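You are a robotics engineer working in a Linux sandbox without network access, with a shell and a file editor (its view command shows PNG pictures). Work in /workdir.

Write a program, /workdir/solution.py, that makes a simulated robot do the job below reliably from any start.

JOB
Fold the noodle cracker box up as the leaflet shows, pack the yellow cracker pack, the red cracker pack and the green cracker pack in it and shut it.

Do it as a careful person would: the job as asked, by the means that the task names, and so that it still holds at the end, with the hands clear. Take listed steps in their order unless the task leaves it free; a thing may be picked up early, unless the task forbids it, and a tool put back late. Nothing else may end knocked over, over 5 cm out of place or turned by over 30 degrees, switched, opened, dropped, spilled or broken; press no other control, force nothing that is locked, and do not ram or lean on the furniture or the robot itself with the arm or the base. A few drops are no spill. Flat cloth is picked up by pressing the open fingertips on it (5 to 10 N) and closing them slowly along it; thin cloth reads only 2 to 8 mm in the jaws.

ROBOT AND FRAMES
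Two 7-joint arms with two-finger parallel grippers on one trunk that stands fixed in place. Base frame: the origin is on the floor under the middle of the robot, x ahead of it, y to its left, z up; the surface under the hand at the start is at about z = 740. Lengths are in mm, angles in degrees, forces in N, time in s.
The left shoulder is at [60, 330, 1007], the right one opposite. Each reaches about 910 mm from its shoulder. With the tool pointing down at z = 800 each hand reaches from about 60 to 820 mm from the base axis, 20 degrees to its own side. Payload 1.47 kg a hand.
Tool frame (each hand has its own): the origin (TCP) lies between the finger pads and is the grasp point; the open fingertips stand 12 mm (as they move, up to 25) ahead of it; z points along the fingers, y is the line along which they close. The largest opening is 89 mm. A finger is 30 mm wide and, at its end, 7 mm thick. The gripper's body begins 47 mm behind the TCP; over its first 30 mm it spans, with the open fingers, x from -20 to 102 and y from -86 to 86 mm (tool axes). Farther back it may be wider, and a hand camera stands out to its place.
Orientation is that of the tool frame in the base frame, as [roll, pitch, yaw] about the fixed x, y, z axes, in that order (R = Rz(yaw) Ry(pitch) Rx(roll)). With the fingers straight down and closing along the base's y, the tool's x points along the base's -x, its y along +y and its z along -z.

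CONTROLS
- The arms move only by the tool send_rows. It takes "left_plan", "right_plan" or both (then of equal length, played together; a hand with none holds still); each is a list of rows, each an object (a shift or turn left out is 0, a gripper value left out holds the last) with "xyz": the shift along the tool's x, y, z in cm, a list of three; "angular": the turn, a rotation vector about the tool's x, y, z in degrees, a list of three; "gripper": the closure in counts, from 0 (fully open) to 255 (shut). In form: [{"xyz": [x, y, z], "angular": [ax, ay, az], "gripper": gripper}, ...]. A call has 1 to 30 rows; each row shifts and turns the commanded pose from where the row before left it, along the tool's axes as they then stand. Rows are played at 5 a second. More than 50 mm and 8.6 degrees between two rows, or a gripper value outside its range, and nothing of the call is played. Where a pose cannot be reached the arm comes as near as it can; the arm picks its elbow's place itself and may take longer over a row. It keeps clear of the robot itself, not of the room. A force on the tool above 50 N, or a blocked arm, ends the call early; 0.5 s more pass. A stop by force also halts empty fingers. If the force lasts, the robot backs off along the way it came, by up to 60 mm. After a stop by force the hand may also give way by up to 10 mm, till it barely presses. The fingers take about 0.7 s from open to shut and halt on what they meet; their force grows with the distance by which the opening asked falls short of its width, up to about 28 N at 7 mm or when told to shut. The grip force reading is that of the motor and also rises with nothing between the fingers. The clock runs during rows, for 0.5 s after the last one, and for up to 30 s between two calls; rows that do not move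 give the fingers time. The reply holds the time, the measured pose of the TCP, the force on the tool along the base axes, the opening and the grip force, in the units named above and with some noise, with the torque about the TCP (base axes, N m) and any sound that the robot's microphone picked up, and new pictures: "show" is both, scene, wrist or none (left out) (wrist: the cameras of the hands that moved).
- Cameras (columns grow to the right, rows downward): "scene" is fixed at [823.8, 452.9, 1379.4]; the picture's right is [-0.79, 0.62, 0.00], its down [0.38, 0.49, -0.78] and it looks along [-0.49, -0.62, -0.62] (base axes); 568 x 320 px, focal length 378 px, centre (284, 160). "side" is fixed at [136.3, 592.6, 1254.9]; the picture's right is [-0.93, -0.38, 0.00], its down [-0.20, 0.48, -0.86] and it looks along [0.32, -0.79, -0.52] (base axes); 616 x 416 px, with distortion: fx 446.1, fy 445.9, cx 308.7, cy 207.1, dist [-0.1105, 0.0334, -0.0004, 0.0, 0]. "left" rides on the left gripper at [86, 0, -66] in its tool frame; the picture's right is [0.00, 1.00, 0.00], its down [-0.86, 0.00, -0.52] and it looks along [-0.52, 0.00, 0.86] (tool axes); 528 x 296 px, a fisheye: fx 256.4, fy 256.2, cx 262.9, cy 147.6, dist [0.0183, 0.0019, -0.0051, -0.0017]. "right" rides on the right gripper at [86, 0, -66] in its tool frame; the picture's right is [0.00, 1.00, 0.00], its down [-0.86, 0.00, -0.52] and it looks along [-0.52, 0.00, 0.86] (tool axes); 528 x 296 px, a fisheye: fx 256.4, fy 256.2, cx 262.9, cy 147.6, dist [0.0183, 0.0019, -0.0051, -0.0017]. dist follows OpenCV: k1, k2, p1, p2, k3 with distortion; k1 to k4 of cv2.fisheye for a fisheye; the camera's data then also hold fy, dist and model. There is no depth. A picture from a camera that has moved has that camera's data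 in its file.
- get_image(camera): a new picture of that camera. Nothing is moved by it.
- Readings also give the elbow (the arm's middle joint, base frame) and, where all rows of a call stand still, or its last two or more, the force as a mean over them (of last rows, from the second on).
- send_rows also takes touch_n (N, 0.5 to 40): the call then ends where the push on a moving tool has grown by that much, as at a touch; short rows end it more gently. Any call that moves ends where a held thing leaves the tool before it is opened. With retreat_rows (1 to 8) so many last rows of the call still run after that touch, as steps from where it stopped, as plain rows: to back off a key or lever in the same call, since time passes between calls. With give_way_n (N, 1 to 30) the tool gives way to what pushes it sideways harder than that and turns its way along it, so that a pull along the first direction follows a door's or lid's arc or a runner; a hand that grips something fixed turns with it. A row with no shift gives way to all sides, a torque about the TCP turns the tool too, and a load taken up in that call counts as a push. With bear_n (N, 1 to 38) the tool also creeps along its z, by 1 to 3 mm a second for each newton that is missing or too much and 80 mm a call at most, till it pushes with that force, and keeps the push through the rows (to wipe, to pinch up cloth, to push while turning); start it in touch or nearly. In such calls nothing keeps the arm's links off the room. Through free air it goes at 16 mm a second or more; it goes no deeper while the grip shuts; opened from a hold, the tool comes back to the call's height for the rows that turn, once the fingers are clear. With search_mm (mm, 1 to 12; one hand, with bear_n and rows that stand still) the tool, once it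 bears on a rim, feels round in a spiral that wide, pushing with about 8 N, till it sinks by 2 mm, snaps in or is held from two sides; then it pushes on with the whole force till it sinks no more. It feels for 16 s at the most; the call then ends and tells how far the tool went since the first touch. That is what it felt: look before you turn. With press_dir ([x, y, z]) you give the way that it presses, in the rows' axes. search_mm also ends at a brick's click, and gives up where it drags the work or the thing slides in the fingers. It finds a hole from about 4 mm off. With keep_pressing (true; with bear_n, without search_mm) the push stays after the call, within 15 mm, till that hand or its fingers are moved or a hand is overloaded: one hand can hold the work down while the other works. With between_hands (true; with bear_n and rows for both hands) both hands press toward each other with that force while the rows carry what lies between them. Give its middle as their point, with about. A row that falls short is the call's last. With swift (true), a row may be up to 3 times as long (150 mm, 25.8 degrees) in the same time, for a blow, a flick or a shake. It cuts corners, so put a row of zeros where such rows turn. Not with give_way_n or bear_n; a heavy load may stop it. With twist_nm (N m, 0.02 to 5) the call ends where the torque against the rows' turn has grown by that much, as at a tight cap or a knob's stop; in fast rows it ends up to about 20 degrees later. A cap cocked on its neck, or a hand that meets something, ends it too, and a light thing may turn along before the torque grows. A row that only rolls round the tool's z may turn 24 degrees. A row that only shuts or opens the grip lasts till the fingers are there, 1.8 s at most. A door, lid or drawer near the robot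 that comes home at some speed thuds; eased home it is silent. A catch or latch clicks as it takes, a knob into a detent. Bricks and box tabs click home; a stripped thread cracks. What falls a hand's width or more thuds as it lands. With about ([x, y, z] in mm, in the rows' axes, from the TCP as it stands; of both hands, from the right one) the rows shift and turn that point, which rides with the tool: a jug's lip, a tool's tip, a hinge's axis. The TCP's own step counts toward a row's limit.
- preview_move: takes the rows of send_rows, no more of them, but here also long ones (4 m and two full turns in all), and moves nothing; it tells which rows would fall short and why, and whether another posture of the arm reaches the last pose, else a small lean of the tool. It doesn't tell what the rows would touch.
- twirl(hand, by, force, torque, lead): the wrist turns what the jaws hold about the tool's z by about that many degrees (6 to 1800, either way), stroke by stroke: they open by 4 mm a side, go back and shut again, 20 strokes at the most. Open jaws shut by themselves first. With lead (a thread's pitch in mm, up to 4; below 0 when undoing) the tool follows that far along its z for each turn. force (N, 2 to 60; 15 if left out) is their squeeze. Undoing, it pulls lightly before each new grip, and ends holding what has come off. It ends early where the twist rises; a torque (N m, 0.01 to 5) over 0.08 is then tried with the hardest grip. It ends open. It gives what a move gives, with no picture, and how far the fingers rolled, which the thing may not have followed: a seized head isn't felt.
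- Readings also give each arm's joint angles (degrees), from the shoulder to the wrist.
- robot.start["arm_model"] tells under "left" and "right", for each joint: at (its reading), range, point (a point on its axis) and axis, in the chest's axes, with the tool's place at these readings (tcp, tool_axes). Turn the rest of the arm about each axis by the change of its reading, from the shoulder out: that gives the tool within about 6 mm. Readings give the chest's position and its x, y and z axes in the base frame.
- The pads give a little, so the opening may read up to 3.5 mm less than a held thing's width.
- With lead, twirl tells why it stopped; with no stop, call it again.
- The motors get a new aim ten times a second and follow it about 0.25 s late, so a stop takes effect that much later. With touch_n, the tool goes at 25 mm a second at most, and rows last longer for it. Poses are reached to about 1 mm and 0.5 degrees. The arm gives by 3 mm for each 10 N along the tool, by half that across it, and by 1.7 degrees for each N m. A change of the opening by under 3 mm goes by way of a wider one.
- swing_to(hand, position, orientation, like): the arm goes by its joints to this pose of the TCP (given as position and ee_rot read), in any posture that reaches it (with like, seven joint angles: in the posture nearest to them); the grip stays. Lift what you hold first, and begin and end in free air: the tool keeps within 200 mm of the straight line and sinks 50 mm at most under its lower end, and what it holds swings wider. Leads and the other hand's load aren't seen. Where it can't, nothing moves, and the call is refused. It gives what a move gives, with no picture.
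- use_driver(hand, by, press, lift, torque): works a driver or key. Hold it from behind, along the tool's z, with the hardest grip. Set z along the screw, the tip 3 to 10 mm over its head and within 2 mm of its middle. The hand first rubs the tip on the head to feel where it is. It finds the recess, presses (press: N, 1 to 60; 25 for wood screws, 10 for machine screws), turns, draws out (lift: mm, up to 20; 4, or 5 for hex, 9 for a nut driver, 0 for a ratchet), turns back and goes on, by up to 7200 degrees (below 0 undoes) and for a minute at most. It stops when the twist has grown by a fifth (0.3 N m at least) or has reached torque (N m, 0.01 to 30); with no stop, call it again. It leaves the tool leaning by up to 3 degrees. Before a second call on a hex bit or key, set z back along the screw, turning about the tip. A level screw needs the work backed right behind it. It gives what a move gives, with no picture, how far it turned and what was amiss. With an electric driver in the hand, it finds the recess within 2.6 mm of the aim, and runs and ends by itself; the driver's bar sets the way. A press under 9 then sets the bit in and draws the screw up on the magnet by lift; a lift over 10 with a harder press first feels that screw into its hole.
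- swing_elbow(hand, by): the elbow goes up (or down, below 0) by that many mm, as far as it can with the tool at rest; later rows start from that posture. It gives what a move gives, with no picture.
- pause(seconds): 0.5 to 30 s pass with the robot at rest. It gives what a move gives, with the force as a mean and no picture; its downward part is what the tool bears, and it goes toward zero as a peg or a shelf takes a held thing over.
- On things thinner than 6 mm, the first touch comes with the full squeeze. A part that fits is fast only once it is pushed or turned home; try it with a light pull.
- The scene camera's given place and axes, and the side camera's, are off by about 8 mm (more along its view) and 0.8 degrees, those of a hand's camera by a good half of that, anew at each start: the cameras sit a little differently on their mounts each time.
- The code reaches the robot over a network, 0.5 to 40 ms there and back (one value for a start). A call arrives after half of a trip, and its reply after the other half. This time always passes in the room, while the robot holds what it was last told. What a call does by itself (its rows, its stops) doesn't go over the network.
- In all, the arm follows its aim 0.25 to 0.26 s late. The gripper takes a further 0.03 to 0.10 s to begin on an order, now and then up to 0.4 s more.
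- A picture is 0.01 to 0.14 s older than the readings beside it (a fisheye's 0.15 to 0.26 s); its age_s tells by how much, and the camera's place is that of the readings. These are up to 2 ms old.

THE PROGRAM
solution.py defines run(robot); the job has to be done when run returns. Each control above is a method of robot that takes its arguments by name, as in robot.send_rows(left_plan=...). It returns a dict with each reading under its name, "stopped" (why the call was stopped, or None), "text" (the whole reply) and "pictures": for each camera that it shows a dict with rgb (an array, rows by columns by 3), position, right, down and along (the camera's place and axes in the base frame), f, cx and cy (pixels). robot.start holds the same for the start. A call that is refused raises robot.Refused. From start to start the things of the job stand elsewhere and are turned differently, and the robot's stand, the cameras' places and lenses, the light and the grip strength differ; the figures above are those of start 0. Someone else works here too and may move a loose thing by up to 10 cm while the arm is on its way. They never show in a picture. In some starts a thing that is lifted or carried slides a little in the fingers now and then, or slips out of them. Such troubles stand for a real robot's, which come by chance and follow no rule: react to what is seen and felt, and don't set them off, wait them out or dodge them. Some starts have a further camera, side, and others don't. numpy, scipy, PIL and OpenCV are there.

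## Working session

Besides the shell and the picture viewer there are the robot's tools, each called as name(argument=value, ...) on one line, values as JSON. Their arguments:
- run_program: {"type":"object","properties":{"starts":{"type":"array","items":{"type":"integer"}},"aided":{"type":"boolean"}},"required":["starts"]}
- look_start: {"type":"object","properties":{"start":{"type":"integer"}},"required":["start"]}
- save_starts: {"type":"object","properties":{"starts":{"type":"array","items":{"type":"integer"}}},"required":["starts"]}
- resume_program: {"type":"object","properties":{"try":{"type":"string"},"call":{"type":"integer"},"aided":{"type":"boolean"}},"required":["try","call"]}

Start 0 reads:
clock: 0.0
left_position: [372.2, 121.2, 1072.0]
left_ee_rot: [180.0, 0.0, -180.0]
left_wrist_force: [0.6, 0.2, -0.6]
left_torque: [0.01, -0.01, -0.01]
left_grip_width: 88.6
left_grip_force: 0.0
left_joint angles: [60.9, -21.9, -22.1, 119.6, -8.2, 81.0, -138.4]
left_elbow: [45.1, 396.5, 1296.5]
right_position: [426.5, -180.0, 1071.0]
right_ee_rot: [180.0, 0.1, 180.0]
right_wrist_force: [-0.1, 0.3, -0.2]
right_torque: [-0.01, 0.0, -0.01]
right_grip_width: 88.6
right_grip_force: 0.2
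right_joint angles: [83.1, -27.1, -48.1, 115.7, -20.0, 83.5, -139.4]
right_elbow: [89.6, -438.2, 1285.1]
chest position: [-0.0, -0.0, 1006.9]
chest axes: [[1.0, 0.0004, 0.0], [-0.0004, 1.0, 0.0], [0.0, 0.0, 1.0]]
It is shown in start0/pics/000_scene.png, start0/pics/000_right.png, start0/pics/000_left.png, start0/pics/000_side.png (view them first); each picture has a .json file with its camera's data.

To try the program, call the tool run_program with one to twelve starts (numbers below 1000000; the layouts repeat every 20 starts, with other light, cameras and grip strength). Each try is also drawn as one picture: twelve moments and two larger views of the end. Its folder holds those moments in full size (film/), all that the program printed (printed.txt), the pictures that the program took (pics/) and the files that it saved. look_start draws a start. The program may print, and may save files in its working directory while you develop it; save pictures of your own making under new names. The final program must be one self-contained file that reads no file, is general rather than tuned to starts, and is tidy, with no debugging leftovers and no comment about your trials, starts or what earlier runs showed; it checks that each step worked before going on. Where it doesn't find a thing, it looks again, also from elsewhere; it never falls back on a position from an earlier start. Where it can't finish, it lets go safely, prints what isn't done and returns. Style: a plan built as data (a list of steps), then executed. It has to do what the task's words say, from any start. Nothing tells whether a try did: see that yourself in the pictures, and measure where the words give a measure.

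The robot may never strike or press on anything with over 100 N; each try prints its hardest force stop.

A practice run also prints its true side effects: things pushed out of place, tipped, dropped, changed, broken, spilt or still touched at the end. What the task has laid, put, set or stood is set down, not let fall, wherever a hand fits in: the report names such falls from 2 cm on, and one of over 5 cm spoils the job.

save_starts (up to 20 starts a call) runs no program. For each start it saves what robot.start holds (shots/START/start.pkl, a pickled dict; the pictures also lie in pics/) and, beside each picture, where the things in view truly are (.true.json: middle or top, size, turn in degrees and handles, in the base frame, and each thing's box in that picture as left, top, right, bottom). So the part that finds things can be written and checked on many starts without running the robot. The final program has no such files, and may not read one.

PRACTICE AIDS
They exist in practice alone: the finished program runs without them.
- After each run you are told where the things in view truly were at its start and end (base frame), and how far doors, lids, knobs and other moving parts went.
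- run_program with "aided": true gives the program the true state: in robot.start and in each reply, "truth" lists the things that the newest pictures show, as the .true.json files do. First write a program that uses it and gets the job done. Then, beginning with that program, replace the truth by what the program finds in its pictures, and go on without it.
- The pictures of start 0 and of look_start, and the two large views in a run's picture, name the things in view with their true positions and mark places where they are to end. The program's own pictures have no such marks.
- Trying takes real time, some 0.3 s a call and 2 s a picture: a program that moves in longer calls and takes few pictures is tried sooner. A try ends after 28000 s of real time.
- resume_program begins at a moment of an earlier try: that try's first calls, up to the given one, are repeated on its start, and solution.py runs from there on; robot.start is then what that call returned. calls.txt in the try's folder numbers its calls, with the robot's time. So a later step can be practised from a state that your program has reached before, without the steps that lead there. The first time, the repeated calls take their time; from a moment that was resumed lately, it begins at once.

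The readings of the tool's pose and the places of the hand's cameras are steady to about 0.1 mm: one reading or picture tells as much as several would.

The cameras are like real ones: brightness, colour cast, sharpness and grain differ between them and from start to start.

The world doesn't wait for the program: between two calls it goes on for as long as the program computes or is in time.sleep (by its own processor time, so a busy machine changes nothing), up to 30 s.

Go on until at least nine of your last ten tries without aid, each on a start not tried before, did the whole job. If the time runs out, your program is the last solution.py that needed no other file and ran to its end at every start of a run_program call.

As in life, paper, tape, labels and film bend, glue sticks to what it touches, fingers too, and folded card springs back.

```bash
cd /workdir; ls -laR . | head -50; cat start0/pics/*.json; nproc; free -g; python3 -V
```

```text
.:
total 16
drwxr-xr-x  4 agent agent 4096 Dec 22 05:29 .
drwxr-xr-x 22 root  root  4096 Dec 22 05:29 ..
drwxr-xr-x  2 agent agent 4096 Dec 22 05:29 pics
drwxr-xr-x  3 agent agent 4096 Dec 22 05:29 start0

./pics:
total 8
drwxr-xr-x 2 agent agent 4096 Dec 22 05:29 .
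drwxr-xr-x 4 agent agent 4096 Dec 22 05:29 ..

./start0:
total 12
drwxr-xr-x 3 agent agent 4096 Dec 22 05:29 .
drwxr-xr-x 4 agent agent 4096 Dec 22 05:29 ..
drwxr-xr-x 2 agent agent 4096 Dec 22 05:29 pics

./start0/pics:
total 1164
drwxr-xr-x 2 agent agent   4096 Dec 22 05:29 .
drwxr-xr-x 3 agent agent   4096 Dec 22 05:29 ..
-rw-r--r-- 1 agent agent    270 Jan  1  1970 000_left.json
-rw-r--r-- 1 agent agent 245608 Jan  1  1970 000_left.png
-rw-r--r-- 1 agent agent    265 Jan  1  1970 000_right.json
-rw-r--r-- 1 agent agent 241224 Jan  1  1970 000_right.png
-rw-r--r-- 1 agent agent    196 Jan  1  1970 000_scene.json
-rw-r--r-- 1 agent agent 311778 Jan  1  1970 000_scene.png
-rw-r--r-- 1 agent agent    271 Jan  1  1970 000_side.json
-rw-r--r-- 1 agent agent 363369 Jan  1  1970 000_side.png
{"position": [286.5, 120.9, 1137.9], "right": [0.0003, 1.0, 0.0006], "down": [0.8565, -0.0005, 0.5161], "along": [0.5161, 0.0004, -0.8565], "f": 256.4, "cx": 262.9, "cy": 147.6, "fy": 256.2, "dist": [0.0183, 0.0019, -0.0051, -0.0017], "model": "fisheye", "age_s": 0.211}{"position": [339.7, -180.1, 1136.8], "right": [0.0008, 1.0, 0.0005], "down": [0.856, -0.0009, 0.517], "along": [0.517, -0.0, -0.856], "f": 256.4, "cx": 262.9, "cy": 147.6, "fy": 256.2, "dist": [0.0183, 0.0019, -0.0051, -0.0017], "model": "fisheye", "age_s": 0.168}{"position": [823.8, 452.9, 1379.4], "right": [-0.7857, 0.6187, 0.0], "down": [0.3834, 0.4868, -0.7849], "along": [-0.4856, -0.6166, -0.6196], "f": 377.6, "cx": 284.0, "cy": 160.0, "age_s": 0.128}{"position": [136.3, 592.6, 1254.9], "right": [-0.9255, -0.3787, 0.0], "down": [-0.196, 0.4791, -0.8556], "along": [0.324, -0.7919, -0.5176], "f": 446.1, "cx": 308.7, "cy": 207.1, "fy": 445.9, "dist": [-0.1105, 0.0334, -0.0004, 0.0, 0], "model": "radial", "age_s": 0.128}2
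               total        used        free      shared  buff/cache   available
Mem:               3           0           3           0           0           3
Swap:              0           0           0
Python 3.13.15
```

View /workdir/start0/pics/000_scene.png

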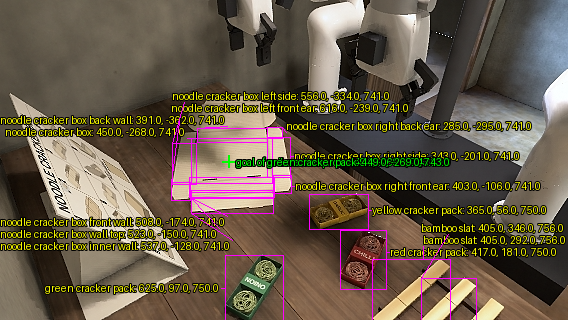

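View /workdir/start0/pics/000_right.png

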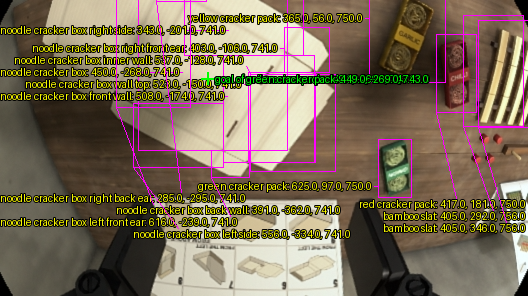

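View /workdir/start0/pics/000_left.png

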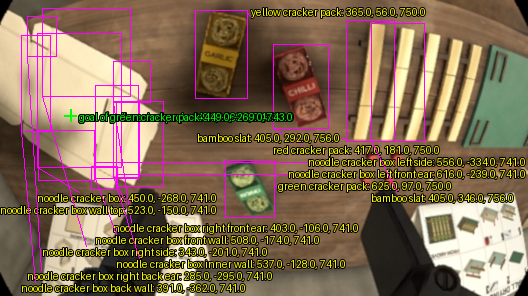

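View /workdir/start0/pics/000_side.png

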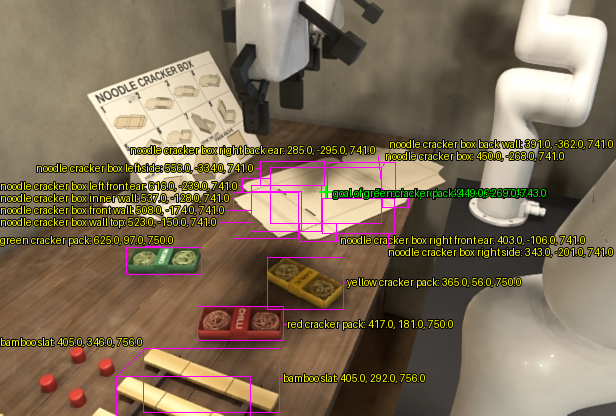

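save_starts(starts=[0,1,2,3,4,5,6,7,8,9,10,11,12,13,14,15,16,17,18,19])

```text
shots/0: start.pkl, pics/000_scene.true.json, pics/000_right.true.json, pics/000_left.true.json, pics/000_side.true.json
shots/1: start.pkl, pics/000_scene.true.json, pics/000_right.true.json, pics/000_left.true.json, pics/000_side.true.json
shots/2: start.pkl, pics/000_scene.true.json, pics/000_right.true.json, pics/000_left.true.json, pics/000_side.true.json
shots/3: start.pkl, pics/000_scene.true.json, pics/000_right.true.json, pics/000_left.true.json, pics/000_side.true.json
shots/4: start.pkl, pics/000_scene.true.json, pics/000_right.true.json, pics/000_left.true.json, pics/000_side.true.json
shots/5: start.pkl, pics/000_scene.true.json, pics/000_right.true.json, pics/000_left.true.json, pics/000_side.true.json
shots/6: start.pkl, pics/000_scene.true.json, pics/000_right.true.json, pics/000_left.true.json, pics/000_side.true.json
shots/7: start.pkl, pics/000_scene.true.json, pics/000_right.true.json, pics/000_left.true.json, pics/000_side.true.json
shots/8: start.pkl, pics/000_scene.true.json, pics/000_right.true.json, pics/000_left.true.json, pics/000_side.true.json
shots/9: start.pkl, pics/000_scene.true.json, pics/000_right.true.json, pics/000_left.true.json, pics/000_side.true.json
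shots/10: start.pkl, pics/000_scene.true.json, pics/000_right.true.json, pics/000_left.true.json, pics/000_side.true.json
shots/11: start.pkl, pics/000_scene.true.json, pics/000_right.true.json, pics/000_left.true.json, pics/000_side.true.json
shots/12: start.pkl, pics/000_scene.true.json, pics/000_right.true.json, pics/000_left.true.json, pics/000_side.true.json
shots/13: start.pkl, pics/000_scene.true.json, pics/000_right.true.json, pics/000_left.true.json, pics/000_side.true.json
shots/14: start.pkl, pics/000_scene.true.json, pics/000_right.true.json, pics/000_left.true.json, pics/000_side.true.json
shots/15: start.pkl, pics/000_scene.true.json, pics/000_right.true.json, pics/000_left.true.json, pics/000_side.true.json
shots/16: start.pkl, pics/000_scene.true.json, pics/000_right.true.json, pics/000_left.true.json, pics/000_side.true.json
shots/17: start.pkl, pics/000_scene.true.json, pics/000_right.true.json, pics/000_left.true.json, pics/000_side.true.json
shots/18: start.pkl, pics/000_scene.true.json, pics/000_right.true.json, pics/000_left.true.json, pics/000_side.true.json
shots/19: start.pkl, pics/000_scene.true.json, pics/000_right.true.json, pics/000_left.true.json, pics/000_side.true.json
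```

```bash
cd /workdir; ls -R shots/0; cat shots/0/pics/000_scene.true.json; echo; python3 -c "
import pickle
s=pickle.load(open('shots/0/start.pkl','rb'))
for k,v in s.items():
    if k=='pictures':
        for c,p in v.items(): print(c,{a:(b if a!='rgb' else b.shape) for a,b in p.items()})
    else: print(k,':',v)
"; pip list 2>/dev/null
```

```text
shots/0:
pics
start.pkl

shots/0/pics:
000_left.json
000_left.png
000_left.true.json
000_right.json
000_right.png
000_right.true.json
000_scene.json
000_scene.png
000_scene.true.json
000_side.json
000_side.png
000_side.true.json
{"time_s": 0.0, "things": [{"name": "noodle cracker box", "centre": [450.0, -268.0, 741.0], "size": [203.0, 173.0, 3.0], "yaw": 148.0, "tilt": 0, "foot_top_z": [740.0, 743.0], "box": [191, 138, 272, 183]}, {"name": "yellow cracker pack", "centre": [365.0, 56.0, 750.0], "size": [125.0, 52.0, 20.0], "yaw": -15.0, "tilt": 0, "foot_top_z": [740.0, 760.0], "box": [309, 194, 368, 229]}, {"name": "noodle cracker box inside", "top": [449.0, -269.0, 743.0], "size": [176.0, 136.0], "yaw": 148.0}, {"name": "red cracker pack", "centre": [417.0, 181.0, 750.0], "size": [125.0, 52.0, 20.0], "yaw": 22.0, "tilt": 0, "foot_top_z": [740.0, 760.0], "box": [340, 230, 386, 289]}, {"name": "green cracker pack", "centre": [625.0, 97.0, 750.0], "size": [125.0, 52.0, 20.0], "yaw": -157.0, "tilt": 0, "foot_top_z": [740.0, 760.0], "box": [225, 255, 283, 320]}, {"name": "noodle cracker box right front ear", "centre": [403.0, -106.0, 741.0], "handles": [[418.0, -89.0, 741.0]], "moves": "turns", "axis": [0.85, -0.53, 0.0], "pivot": [386.0, -130.0, 741.0], "now": -0.0, "shut_open": [90.0, 0.0], "box": [273, 175, 291, 193]}, {"name": "noodle cracker box front wall", "centre": [508.0, -174.0, 741.0], "moves": "turns", "axis": [0.85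, -0.53, 0.0], "pivot": [495.0, -194.0, 741.0], "now": -0.0, "shut_open": [90.0, 0.0], "box": [189, 177, 274, 197]}, {"name": "noodle cracker box right side", "centre": [343.0, -201.0, 741.0], "moves": "turns", "axis": [0.53, 0.85, 0.0], "pivot": [363.0, -214.0, 741.0], "now": 0.0, "shut_open": [90.0, 0.0], "box": [267, 137, 290, 177]}, {"name": "noodle cracker box wall top", "centre": [523.0, -150.0, 741.0], "moves": "turns", "axis": [0.85, -0.53, 0.0], "pivot": [521.0, -153.0, 741.0], "now": -0.0, "shut_open": [90.0, 0.0], "box": [191, 190, 273, 198]}, {"name": "noodle cracker box inner wall", "centre": [537.0, -128.0, 741.0], "handles": [[545.0, -114.0, 741.0]], "moves": "turns", "axis": [0.85, -0.53, 0.0], "pivot": [524.0, -148.0, 741.0], "now": -0.0, "shut_open": [90.0, 0.0], "box": [191, 192, 273, 213]}, {"name": "bamboo slat", "centre": [405.0, 292.0, 756.0], "size": [200.0, 24.0, 8.0], "yaw": 0.0, "tilt": 0, "foot_top_z": [752.0, 760.0], "box": [372, 259, 450, 320]}, {"name": "noodle cracker box right back ear", "centre": [285.0, -295.0, 741.0], "handles": [[277.0, -314.0, 741.0]], "moves": "turns", "axis": [-0.85, 0.53, 0.0], "pivot": [298.0, -271.0, 741.0], "now": 0.0, "shut_open": [90.0, 0.0], "box": [267, 127, 282, 138]}, {"name": "noodle cracker box back wall", "centre": [391.0, -362.0, 741.0], "moves": "turns", "axis": [-0.85, 0.53, 0.0], "pivot": [404.0, -341.0, 741.0], "now": -0.0, "shut_open": [90.0, 0.0], "box": [197, 128, 267, 142]}, {"name": "noodle cracker box left front ear", "centre": [616.0, -239.0, 741.0], "handles": [[619.0, -214.0, 741.0]], "moves": "turns", "axis": [0.85, -0.53, 0.0], "pivot": [601.0, -264.0, 741.0], "now": -0.0, "shut_open": [90.0, 0.0], "box": [171, 182, 190, 200]}, {"name": "noodle cracker box left side", "centre": [556.0,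 -334.0, 741.0], "moves": "turns", "axis": [-0.53, -0.85, 0.0], "pivot": [536.0, -321.0, 741.0], "now": 0.0, "shut_open": [90.0, 0.0], "box": [172, 143, 196, 184]}, {"name": "bamboo slat", "centre": [405.0, 346.0, 756.0], "size": [200.0, 24.0, 8.0], "yaw": 0.0, "tilt": 0, "foot_top_z": [752.0, 760.0], "box": [421, 278, 476, 320]}]}
stopped : None
text : clock: 0.0
left_position: [372.2, 121.2, 1072.0]
left_ee_rot: [180.0, 0.0, -180.0]
left_wrist_force: [0.6, 0.2, -0.6]
left_torque: [0.01, -0.01, -0.01]
left_grip_width: 88.6
left_grip_force: 0.0
left_joint angles: [60.9, -21.9, -22.1, 119.6, -8.2, 81.0, -138.4]
left_elbow: [45.1, 396.5, 1296.5]
right_position: [426.5, -180.0, 1071.0]
right_ee_rot: [180.0, 0.1, 180.0]
right_wrist_force: [-0.1, 0.3, -0.2]
right_torque: [-0.01, 0.0, -0.01]
right_grip_width: 88.6
right_grip_force: 0.2
right_joint angles: [83.1, -27.1, -48.1, 115.7, -20.0, 83.5, -139.4]
right_elbow: [89.6, -438.2, 1285.1]
chest position: [-0.0, -0.0, 1006.9]
chest axes: [[1.0, 0.0004, 0.0], [-0.0004, 1.0, 0.0], [0.0, 0.0, 1.0]]
clock : 0.0
left_position : [372.2, 121.2, 1072.0]
left_ee_rot : [180.0, 0.0, -180.0]
left_wrist_force : [0.6, 0.2, -0.6]
left_torque : [0.01, -0.01, -0.01]
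left_grip_width : 88.6
left_grip_force : 0.0
left_joint angles : [60.9, -21.9, -22.1, 119.6, -8.2, 81.0, -138.4]
left_elbow : [45.1, 396.5, 1296.5]
right_position : [426.5, -180.0, 1071.0]
right_ee_rot : [180.0, 0.1, 180.0]
right_wrist_force : [-0.1, 0.3, -0.2]
right_torque : [-0.01, 0.0, -0.01]
right_grip_width : 88.6
right_grip_force : 0.2
right_joint angles : [83.1, -27.1, -48.1, 115.7, -20.0, 83.5, -139.4]
right_elbow : [89.6, -438.2, 1285.1]
chest position : [-0.0, -0.0, 1006.9]
chest axes : [[1.0, 0.0004, 0.0], [-0.0004, 1.0, 0.0], [0.0, 0.0, 1.0]]
scene {'position': array([ 823.8,  452.9, 1379.4]), 'right': array([-0.7857,  0.6187,  0.    ]), 'down': array([ 0.3834,  0.4868, -0.7849]), 'along': array([-0.4856, -0.6166, -0.6196]), 'f': 377.6, 'cx': 284.0, 'cy': 160.0, 'age_s': 0.128, 'rgb': (320, 568, 3)}
right {'position': array([ 339.7, -180.1, 1136.8]), 'right': array([8.e-04, 1.e+00, 5.e-04]), 'down': array([ 0.856 , -0.0009,  0.517 ]), 'along': array([ 0.517, -0.   , -0.856]), 'f': 256.4, 'cx': 262.9, 'cy': 147.6, 'fy': 256.2, 'dist': array([ 0.0183,  0.0019, -0.0051, -0.0017]), 'model': 'fisheye', 'age_s': 0.168, 'rgb': (296, 528, 3)}
left {'position': array([ 286.5,  120.9, 1137.9]), 'right': array([3.e-04, 1.e+00, 6.e-04]), 'down': array([ 8.565e-01, -5.000e-04,  5.161e-01]), 'along': array([ 5.161e-01,  4.000e-04, -8.565e-01]), 'f': 256.4, 'cx': 262.9, 'cy': 147.6, 'fy': 256.2, 'dist': array([ 0.0183,  0.0019, -0.0051, -0.0017]), 'model': 'fisheye', 'age_s': 0.211, 'rgb': (296, 528, 3)}
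side {'position': array([ 136.3,  592.6, 1254.9]), 'right': array([-0.9255, -0.3787,  0.    ]), 'down': array([-0.196 ,  0.4791, -0.8556]), 'along': array([ 0.324 , -0.7919, -0.5176]), 'f': 446.1, 'cx': 308.7, 'cy': 207.1, 'fy': 445.9, 'dist': array([-0.1105,  0.0334, -0.0004,  0.    ,  0.    ]), 'model': 'radial', 'age_s': 0.128, 'rgb': (416, 616, 3)}
arm_model : {'left': {'at': [60.89, -21.89, -22.09, 119.56, -8.16, 80.95, -138.43], 'range': [[-175.0, 175.0], [-116.0, 118.0], [-175.0, 175.0], [-3.0, 181.0], [-175.0, 175.0], [-95.0, 178.0], [-175.0, 175.0]], 'point': [[60.0, 330.0, 0.0], [60.0, 330.0, 0.0], [6.9, 425.4, 271.9], [46.1, 395.6, 290.0], [315.5, 171.5, 311.9], [315.5, 171.5, 311.9], [372.4, 121.1, 214.9]], 'axis': [[0.0, 0.0, -1.0], [0.8737, 0.4865, 0.0], [0.1813, -0.3257, -0.9279], [0.6398, 0.7556, -0.1402], [-0.7391, 0.655, 0.1572], [0.6633, 0.7484, 0.0], [0.0, 0.0, 1.0]], 'slides': [False, False, False, False, False, False, False], 'tcp': [372.4, 121.1, 65.1], 'tool_axes': [[-1.0, -0.0004, 0.0], [-0.0004, 1.0, 0.0], [0.0, 0.0, -1.0]]}, 'right': {'at': [83.08, -27.06, -48.15, 115.65, -19.98, 83.54, -139.42], 'range': [[-175.0, 175.0], [-116.0, 118.0], [-175.0, 175.0], [-3.0, 181.0], [-175.0, 175.0], [-95.0, 178.0], [-175.0, 175.0]], 'point': [[60.0, -330.0, 0.0], [60.0, -330.0, 0.0], [43.9, -462.3, 260.9], [86.5, -436.0, 276.9], [368.4, -229.5, 310.9], [368.4, -229.5, 310.9], [426.3, -180.1, 214.0]], 'axis': [[0.0, 0.0, 1.0], [-0.9927, 0.1206, 0.0], [-0.0548, -0.4515, 0.8906], [-0.5824, 0.739, 0.3388], [0.7549, 0.6463, -0.112], [-0.6504, 0.7596, -0.0009], [0.001, -0.0003, -1.0]], 'slides': [False, False, False, False, False, False, False], 'tcp': [426.4, -180.1, 64.2], 'tool_axes': [[-1.0, 0.0001, -0.001], [0.0001, 1.0, -0.0003], [0.001, -0.0003, -1.0]]}}
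```

```bash
cd /workdir; python3 -c "
import json,glob
for s in range(20):
    T={}
    for f in glob.glob(f'shots/{s}/pics/*.true.json'):
        for t in json.load(open(f))['things']:
            T[t['name']]=t
    print(s)
    for n,t in T.items():
        if n in('noodle cracker box','noodle cracker box inside') or 'pack' in n or 'noodle' not in n: print('   ',n,t.get('centre',t.get('top')),t.get('size'),t.get('yaw'))
    print('   ',[n[19:] for n in T if 'noodle' in n])
"; python3 -c "
import numpy,scipy,cv2,PIL;print(numpy.__version__,scipy.__version__,cv2.__version__,PIL.__version__)
try:
    import matplotlib;print('mpl')
except Exception as e: print(e)
try:
    import mujoco;print('mj')
except Exception as e: print(e)
"
python3 -c "
import pickle,numpy as np,cv2
for cam in ['scene','side','right','left']:
    ims=[]
    for s in range(20):
        st=pickle.load(open(f'shots/{s}/start.pkl','rb'))
        im=st['pictures'].get(cam,{}).get('rgb')
        im=cv2.resize(im,(500,290)) if im is not None else np.zeros((290,500,3),np.uint8)
        im=im.copy();cv2.putText(im,str(s),(5,20),0,0.7,(255,0,255),2)
        ims.append(im)
    g=np.vstack([np.hstack(ims[i*4:i*4+4]) for i in range(5)])
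    cv2.imwrite(f'pics/all_{cam}.png',g[...,::-1])
"
```

```text
0
    noodle cracker box [450.0, -268.0, 741.0] [203.0, 173.0, 3.0] 148.0
    yellow cracker pack [365.0, 56.0, 750.0] [125.0, 52.0, 20.0] -15.0
    noodle cracker box inside [449.0, -269.0, 743.0] [176.0, 136.0] 148.0
    red cracker pack [417.0, 181.0, 750.0] [125.0, 52.0, 20.0] 22.0
    green cracker pack [625.0, 97.0, 750.0] [125.0, 52.0, 20.0] -157.0
    bamboo slat [405.0, 346.0, 756.0] [200.0, 24.0, 8.0] 0.0
    ['', 'inside', 'right front ear', 'front wall', 'right side', 'wall top', 'inner wall', 'right back ear', 'back wall', 'left front ear', 'left side']
1
    noodle cracker box [388.0, -211.0, 741.0] [203.0, 173.0, 3.0] -177.0
    yellow cracker pack [407.0, 53.0, 750.0] [125.0, 52.0, 20.0] 23.0
    noodle cracker box inside [388.0, -213.0, 743.0] [176.0, 136.0] -177.0
    red cracker pack [385.0, 191.0, 750.0] [125.0, 52.0, 20.0] -15.0
    green cracker pack [566.0, 61.0, 750.0] [125.0, 52.0, 20.0] -132.0
    bamboo slat [405.0, 454.0, 756.0] [200.0, 24.0, 8.0] 0.0
    dowel cap [605.0, 385.0, 749.0] [19.0, 19.0, 18.0] 90.0
    ['', 'inside', 'front wall', 'left side', 'wall top']
2
    noodle cracker box [431.0, -72.0, 741.0] [203.0, 173.0, 3.0] -174.0
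    yellow cracker pack [332.0, 180.0, 750.0] [125.0, 52.0, 20.0] -6.0
    noodle cracker box inside [431.0, -73.0, 743.0] [176.0, 136.0] -174.0
    red cracker pack [356.0, 298.0, 750.0] [125.0, 52.0, 20.0] -158.0
    green cracker pack [537.0, 257.0, 750.0] [125.0, 52.0, 20.0] 62.0
    bamboo slat [405.0, 446.0, 756.0] [200.0, 24.0, 8.0] 0.0
    box leaflet [712.0, -77.0, 873.0] [420.0, 193.0, 265.0] -93.0
    ['', 'inside', 'back wall', 'left side', 'left back ear', 'right side', 'right back ear', 'front wall', 'lid', 'wall top']
3
    noodle cracker box [397.0, -180.0, 741.0] [203.0, 173.0, 3.0] -180.0
    yellow cracker pack [263.0, 73.0, 750.0] [125.0, 52.0, 20.0] -82.0
    noodle cracker box inside [397.0, -182.0, 743.0] [176.0, 136.0] -180.0
    red cracker pack [305.0, 209.0, 750.0] [125.0, 52.0, 20.0] 159.0
    green cracker pack [536.0, 189.0, 750.0] [125.0, 52.0, 20.0] -54.0
    bamboo slat [355.0, 292.0, 756.0] [200.0, 24.0, 8.0] 0.0
    ['', 'inside', 'left side', 'front wall', 'back wall', 'wall top', 'left front ear', 'left back ear', 'right side', 'inner wall', 'right front ear', 'right back ear']
4
    noodle cracker box [373.0, -91.0, 741.0] [203.0, 173.0, 3.0] 171.0
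    yellow cracker pack [310.0, 179.0, 750.0] [125.0, 52.0, 20.0] 14.0
    noodle cracker box inside [373.0, -93.0, 743.0] [176.0, 136.0] 171.0
    red cracker pack [342.0, 297.0, 750.0] [125.0, 52.0, 20.0] -143.0
    green cracker pack [585.0, 274.0, 750.0] [125.0, 52.0, 20.0] -114.0
    bamboo slat [355.0, 554.0, 756.0] [200.0, 24.0, 8.0] 0.0
    dowel cap [555.0, 485.0, 749.0] [19.0, 19.0, 18.0] 90.0
    ['', 'inside', 'inner wall', 'back wall', 'left side']
5
    noodle cracker box [482.0, -188.0, 741.0] [203.0, 173.0, 3.0] 149.0
    yellow cracker pack [352.0, 91.0, 750.0] [125.0, 52.0, 20.0] -175.0
    noodle cracker box inside [481.0, -190.0, 743.0] [176.0, 136.0] 149.0
    red cracker pack [407.0, 201.0, 750.0] [125.0, 52.0, 20.0] -161.0
    green cracker pack [579.0, 80.0, 750.0] [125.0, 52.0, 20.0] 115.0
    bamboo slat [405.0, 454.0, 756.0] [200.0, 24.0, 8.0] 0.0
    dowel cap [605.0, 385.0, 749.0] [19.0, 19.0, 18.0] 90.0
    ['', 'inside', 'back wall', 'right side', 'right back ear']
6
    noodle cracker box [472.0, -82.0, 741.0] [203.0, 173.0, 3.0] 170.0
    yellow cracker pack [319.0, 173.0, 750.0] [125.0, 52.0, 20.0] 17.0
    noodle cracker box inside [472.0, -83.0, 743.0] [176.0, 136.0] 170.0
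    red cracker pack [379.0, 285.0, 750.0] [125.0, 52.0, 20.0] -4.0
    green cracker pack [598.0, 301.0, 750.0] [125.0, 52.0, 20.0] -51.0
    bamboo slat [405.0, 446.0, 756.0] [200.0, 24.0, 8.0] 0.0
    box leaflet [728.0, -107.0, 873.0] [420.0, 193.0, 265.0] -98.0
    ['', 'inside', 'back wall', 'right side', 'right back ear', 'front wall', 'left side', 'left back ear', 'wall top', 'right front ear']
7
    noodle cracker box [412.0, -139.0, 741.0] [203.0, 173.0, 3.0] 169.0
    yellow cracker pack [428.0, 85.0, 750.0] [125.0, 52.0, 20.0] -17.0
    noodle cracker box inside [412.0, -141.0, 743.0] [176.0, 136.0] 169.0
    red cracker pack [396.0, 205.0, 750.0] [125.0, 52.0, 20.0] 39.0
    green cracker pack [612.0, 215.0, 750.0] [125.0, 52.0, 20.0] 131.0
    bamboo slat [405.0, 454.0, 756.0] [200.0, 24.0, 8.0] 0.0
    dowel cap [605.0, 385.0, 749.0] [19.0, 19.0, 18.0] 90.0
    ['', 'inside', 'back wall', 'left back ear', 'left side']
8
    noodle cracker box [500.0, -138.0, 741.0] [203.0, 173.0, 3.0] -176.0
    yellow cracker pack [308.0, 95.0, 750.0] [125.0, 52.0, 20.0] -164.0
    noodle cracker box inside [500.0, -140.0, 743.0] [176.0, 136.0] -176.0
    red cracker pack [255.0, 237.0, 750.0] [125.0, 52.0, 20.0] -78.0
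    green cracker pack [452.0, 246.0, 750.0] [125.0, 52.0, 20.0] -174.0
    dowel cap [555.0, 435.0, 749.0] [19.0, 19.0, 18.0] 90.0
    bamboo slat [355.0, 396.0, 756.0] [200.0, 24.0, 8.0] 0.0
    ['', 'inside', 'right side', 'front wall', 'right front ear', 'back wall', 'right back ear']
9
    noodle cracker box [413.0, -185.0, 741.0] [203.0, 173.0, 3.0] 158.0
    yellow cracker pack [324.0, 42.0, 750.0] [125.0, 52.0, 20.0] 26.0
    noodle cracker box inside [412.0, -186.0, 743.0] [176.0, 136.0] 158.0
    red cracker pack [296.0, 214.0, 750.0] [125.0, 52.0, 20.0] -11.0
    green cracker pack [498.0, 177.0, 750.0] [125.0, 52.0, 20.0] 52.0
    bamboo slat [355.0, 292.0, 756.0] [200.0, 24.0, 8.0] 0.0
    ['', 'inside', 'front wall', 'wall top', 'left side', 'inner wall', 'right side', 'left front ear', 'back wall', 'right front ear', 'left back ear', 'right back ear']
10
    noodle cracker box [372.0, -185.0, 741.0] [203.0, 173.0, 3.0] -170.0
    yellow cracker pack [296.0, 74.0, 750.0] [125.0, 52.0, 20.0] -15.0
    noodle cracker box inside [372.0, -187.0, 743.0] [176.0, 136.0] -170.0
    red cracker pack [264.0, 200.0, 750.0] [125.0, 52.0, 20.0] -85.0
    green cracker pack [550.0, 171.0, 750.0] [125.0, 52.0, 20.0] -65.0
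    box leaflet [715.0, -230.0, 873.0] [420.0, 193.0, 265.0] -106.0
    bamboo slat [355.0, 292.0, 756.0] [200.0, 24.0, 8.0] 0.0
    dowel cap [500.0, 330.0, 749.0] [19.0, 19.0, 18.0] 90.0
    ['', 'inside', 'left back ear', 'left side', 'left lid wing', 'back wall', 'lid', 'left front ear', 'inner wall', 'lid flap']
11
    noodle cracker box [437.0, -174.0, 741.0] [203.0, 173.0, 3.0] 170.0
    yellow cracker pack [398.0, 75.0, 750.0] [125.0, 52.0, 20.0] -178.0
    noodle cracker box inside [436.0, -176.0, 743.0] [176.0, 136.0] 170.0
    red cracker pack [385.0, 222.0, 750.0] [125.0, 52.0, 20.0] 165.0
    green cracker pack [568.0, 142.0, 750.0] [125.0, 52.0, 20.0] 18.0
    bamboo slat [405.0, 400.0, 756.0] [200.0, 24.0, 8.0] 0.0
    dowel cap [550.0, 385.0, 749.0] [19.0, 19.0, 18.0] 90.0
    ['', 'inside', 'back wall', 'right side', 'front wall', 'left side', 'wall top']
12
    noodle cracker box [395.0, -134.0, 741.0] [203.0, 173.0, 3.0] 177.0
    yellow cracker pack [407.0, 103.0, 750.0] [125.0, 52.0, 20.0] -6.0
    noodle cracker box inside [394.0, -135.0, 743.0] [176.0, 136.0] 177.0
    red cracker pack [405.0, 223.0, 750.0] [125.0, 52.0, 20.0] 162.0
    green cracker pack [589.0, 224.0, 750.0] [125.0, 52.0, 20.0] 23.0
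    bamboo slat [405.0, 450.0, 756.0] [200.0, 24.0, 8.0] 0.0
    dowel cap [550.0, 435.0, 749.0] [19.0, 19.0, 18.0] 90.0
    ['', 'inside', 'left side', 'back wall', 'left back ear', 'front wall', 'left front ear']
13
    noodle cracker box [404.0, -216.0, 741.0] [203.0, 173.0, 3.0] -158.0
    yellow cracker pack [351.0, 81.0, 750.0] [125.0, 52.0, 20.0] 90.0
    noodle cracker box inside [404.0, -217.0, 743.0] [176.0, 136.0] -158.0
    red cracker pack [474.0, 85.0, 750.0] [125.0, 52.0, 20.0] -102.0
    green cracker pack [282.0, 88.0, 750.0] [125.0, 52.0, 20.0] -91.0
    bamboo slat [405.0, 192.0, 756.0] [200.0, 24.0, 8.0] 0.0
    ['', 'inside', 'back wall', 'front wall', 'left side', 'right side', 'wall top', 'left back ear', 'left front ear', 'inner wall', 'right back ear', 'right front ear']
14
    noodle cracker box [487.0, -130.0, 741.0] [203.0, 173.0, 3.0] 171.0
    yellow cracker pack [330.0, 119.0, 750.0] [125.0, 52.0, 20.0] -5.0
    noodle cracker box inside [486.0, -132.0, 743.0] [176.0, 136.0] 171.0
    red cracker pack [374.0, 245.0, 750.0] [125.0, 52.0, 20.0] 128.0
    green cracker pack [598.0, 181.0, 750.0] [125.0, 52.0, 20.0] -95.0
    bamboo slat [405.0, 504.0, 756.0] [200.0, 24.0, 8.0] 0.0
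    dowel cap [605.0, 435.0, 749.0] [19.0, 19.0, 18.0] 90.0
    ['', 'inside', 'right side', 'back wall', 'right back ear']
15
    noodle cracker box [499.0, -191.0, 741.0] [203.0, 173.0, 3.0] 173.0
    yellow cracker pack [431.0, 118.0, 750.0] [125.0, 52.0, 20.0] 27.0
    noodle cracker box inside [498.0, -192.0, 743.0] [176.0, 136.0] 173.0
    red cracker pack [444.0, 223.0, 750.0] [125.0, 52.0, 20.0] 10.0
    green cracker pack [588.0, 81.0, 750.0] [125.0, 52.0, 20.0] -61.0
    bamboo slat [405.0, 346.0, 756.0] [200.0, 24.0, 8.0] 0.0
    dowel cap [550.0, 385.0, 749.0] [19.0, 19.0, 18.0] 90.0
    box leaflet [801.0, -239.0, 873.0] [420.0, 193.0, 265.0] -93.0
    ['', 'inside', 'left side', 'left back ear', 'back wall', 'left front ear', 'front wall']
16
    noodle cracker box [454.0, -158.0, 741.0] [203.0, 173.0, 3.0] -159.0
    yellow cracker pack [389.0, 67.0, 750.0] [125.0, 52.0, 20.0] -162.0
    noodle cracker box inside [455.0, -160.0, 743.0] [176.0, 136.0] -159.0
    red cracker pack [371.0, 185.0, 750.0] [125.0, 52.0, 20.0] 14.0
    green cracker pack [663.0, 72.0, 750.0] [125.0, 52.0, 20.0] -121.0
    box leaflet [764.0, -267.0, 873.0] [420.0, 193.0, 265.0] -81.0
    bamboo slat [405.0, 346.0, 756.0] [200.0, 24.0, 8.0] 0.0
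    ['', 'inside', 'lid', 'left lid wing', 'back wall', 'left back ear', 'lid flap', 'right lid wing', 'right back ear', 'left side']
17
    noodle cracker box [403.0, -192.0, 741.0] [203.0, 173.0, 3.0] -166.0
    yellow cracker pack [418.0, 78.0, 750.0] [125.0, 52.0, 20.0] 178.0
    noodle cracker box inside [403.0, -193.0, 743.0] [176.0, 136.0] -166.0
    red cracker pack [353.0, 172.0, 750.0] [125.0, 52.0, 20.0] -6.0
    green cracker pack [571.0, 149.0, 750.0] [125.0, 52.0, 20.0] 103.0
    box leaflet [758.0, -158.0, 873.0] [420.0, 193.0, 265.0] -99.0
    bamboo slat [405.0, 346.0, 756.0] [200.0, 24.0, 8.0] 0.0
    dowel cap [550.0, 385.0, 749.0] [19.0, 19.0, 18.0] 90.0
    ['', 'inside', 'left back ear', 'left lid wing', 'left side', 'back wall', 'lid']
18
    noodle cracker box [442.0, -292.0, 741.0] [203.0, 173.0, 3.0] 148.0
    yellow cracker pack [344.0, 33.0, 750.0] [125.0, 52.0, 20.0] 25.0
    noodle cracker box inside [441.0, -293.0, 743.0] [176.0, 136.0] 148.0
    red cracker pack [386.0, 220.0, 750.0] [125.0, 52.0, 20.0] 4.0
    green cracker pack [566.0, -1.0, 750.0] [125.0, 52.0, 20.0] -86.0
    ['', 'inside', 'left back ear', 'back wall', 'left side', 'left lid wing', 'lid', 'left front ear', 'front wall', 'right back ear', 'right side', 'wall top', 'right lid wing']
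19
    noodle cracker box [370.0, -202.0, 741.0] [203.0, 173.0, 3.0] -171.0
    yellow cracker pack [357.0, 48.0, 750.0] [125.0, 52.0, 20.0] 2.0
    noodle cracker box inside [370.0, -203.0, 743.0] [176.0, 136.0] -171.0
    red cracker pack [306.0, 154.0, 750.0] [125.0, 52.0, 20.0] -17.0
    green cracker pack [552.0, 100.0, 750.0] [125.0, 52.0, 20.0] 29.0
    dowel cap [555.0, 280.0, 749.0] [19.0, 19.0, 18.0] 90.0
    bamboo slat [355.0, 296.0, 756.0] [200.0, 24.0, 8.0] 0.0
    ['', 'inside', 'back wall', 'left back ear', 'lid', 'left lid wing', 'left side', 'right back ear', 'left front ear']
2.3.5 1.16.1 4.12.0 12.3.0
No module named 'matplotlib'
mj
```

View /workdir/pics/all_scene.png

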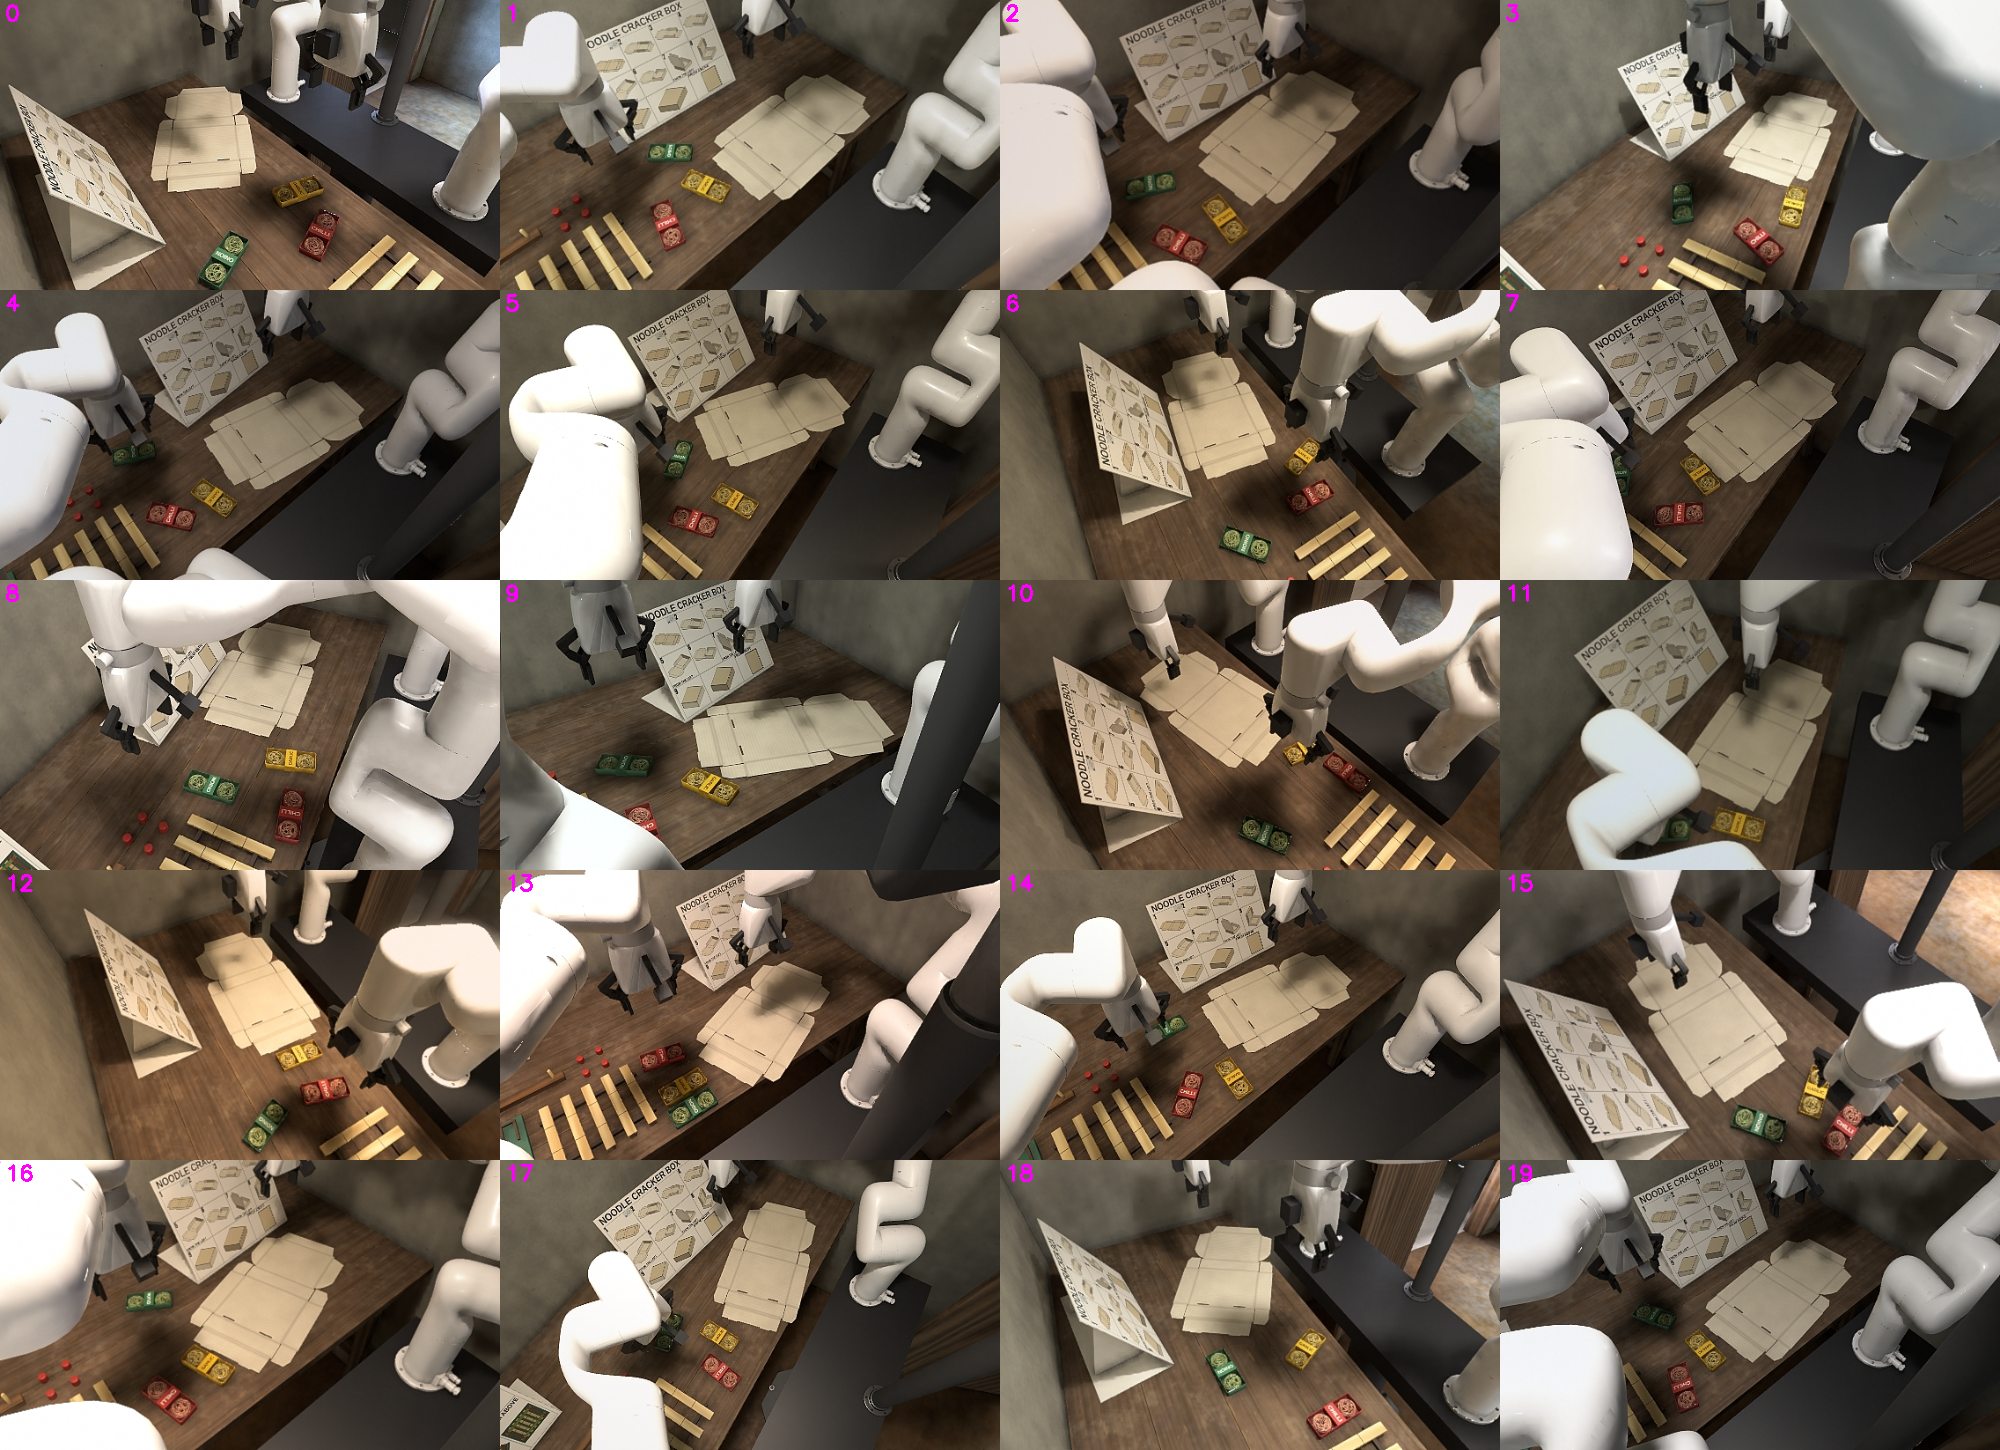

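```bash
mkdir -p /workdir/dev; cd /workdir; cat > dev/base.py <<'EOF'
import numpy as np, cv2, json, pickle
from scipy.spatial.transform import Rotation as Rot
def Rrpy(r): return Rot.from_euler('xyz', r, degrees=True).as_matrix()
def rpy(R): return [float(v) for v in Rot.from_matrix(R).as_euler('xyz', degrees=True)]
def rot(axis, deg):
    a=np.array(axis,float); return Rot.from_rotvec(a/np.linalg.norm(a)*np.radians(deg)).as_matrix()
DOWN=np.diag([-1.,1,-1])
class Bot:
    def __init__(s, robot):
        s.r=robot; s.last=robot.start; s.sync(robot.start)
    def sync(s, rep):
        s.last=rep
        s.p={h:np.array(rep[h+'_position'],float) for h in('left','right')}
        s.R={h:Rrpy(rep[h+'_ee_rot']) for h in('left','right')}
    def rows(s,h,p,R,step=40,astep=8,n=None):
        p0,R0=s.p[h],s.R[h]
        rv=Rot.from_matrix(R0.T@R).as_rotvec()
        if n is None: n=max(1,int(np.ceil(max(np.linalg.norm(p-p0)/step,np.degrees(np.linalg.norm(rv))/astep))))
        out=[];Rc=R0
        for i in range(n):
            out.append({'xyz':[float(v) for v in Rc.T@(p-p0)/n/10],'angular':[float(v) for v in np.degrees(rv/n)]})
            Rc=Rc@Rot.from_rotvec(rv/n).as_matrix()
        return out
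    def go(s,h,p,R=None,grip=None,step=40,**kw):
        p=np.array(p,float); R=s.R[h] if R is None else R
        rows=s.rows(h,p,R,step)
        if grip is not None: rows[0]['gripper']=grip
        while rows:
            rep=s.r.send_rows(**{h+'_plan':rows[:30]},**kw); rows=rows[30:]
            s.sync(rep)
            if rep['stopped']: print('STOP',rep['stopped']); break
        return rep
EOF
cat > dev/e1.py <<'EOF'
def run(robot):
    b=Bot(robot)
    print(json.dumps(robot.start.get('truth')))
    log=[]
    # leaflet in start 2: centre 712,-77,873 yaw -93
    R=rot([0,1,0],-35)@DOWN
    b.go('left',[330,300,1072],DOWN)
    for (x,y,z) in [(430,-70,1000),(500,-200,1000),(500,-70,1000),(500,60,1000),(500,60,900),(500,-70,900),(500,-200,900)]:
        cam=np.array([x,y,z]); p=cam-R@np.array([86,0,-66])
        rep=b.go('right',p,R); print(rep['text'])
        robot.pause(seconds=0.5)
        rep=robot.get_image(camera='right'); log.append(rep)
    b.go('right',[430,-150,1050],DOWN)
    R=rot([0,1,0],31)@DOWN
    for (x,y,z) in [(430,-150,1150),(430,-300,950),(430,-150,950),(430,0,950),(500,40,880),(360,40,880),(360,-180,880),(360,-320,880)]:
        cam=np.array([x,y,z]); p=cam-R@np.array([86,0,-66])
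        rep=b.go('right',p,R); print(rep['text'])
        robot.pause(seconds=0.5)
        rep=robot.get_image(camera='right'); log.append(rep)
    pickle.dump(log,open('log.pkl','wb'))
EOF
cat dev/base.py dev/e1.py > solution.py
```

```text
(no output)
```

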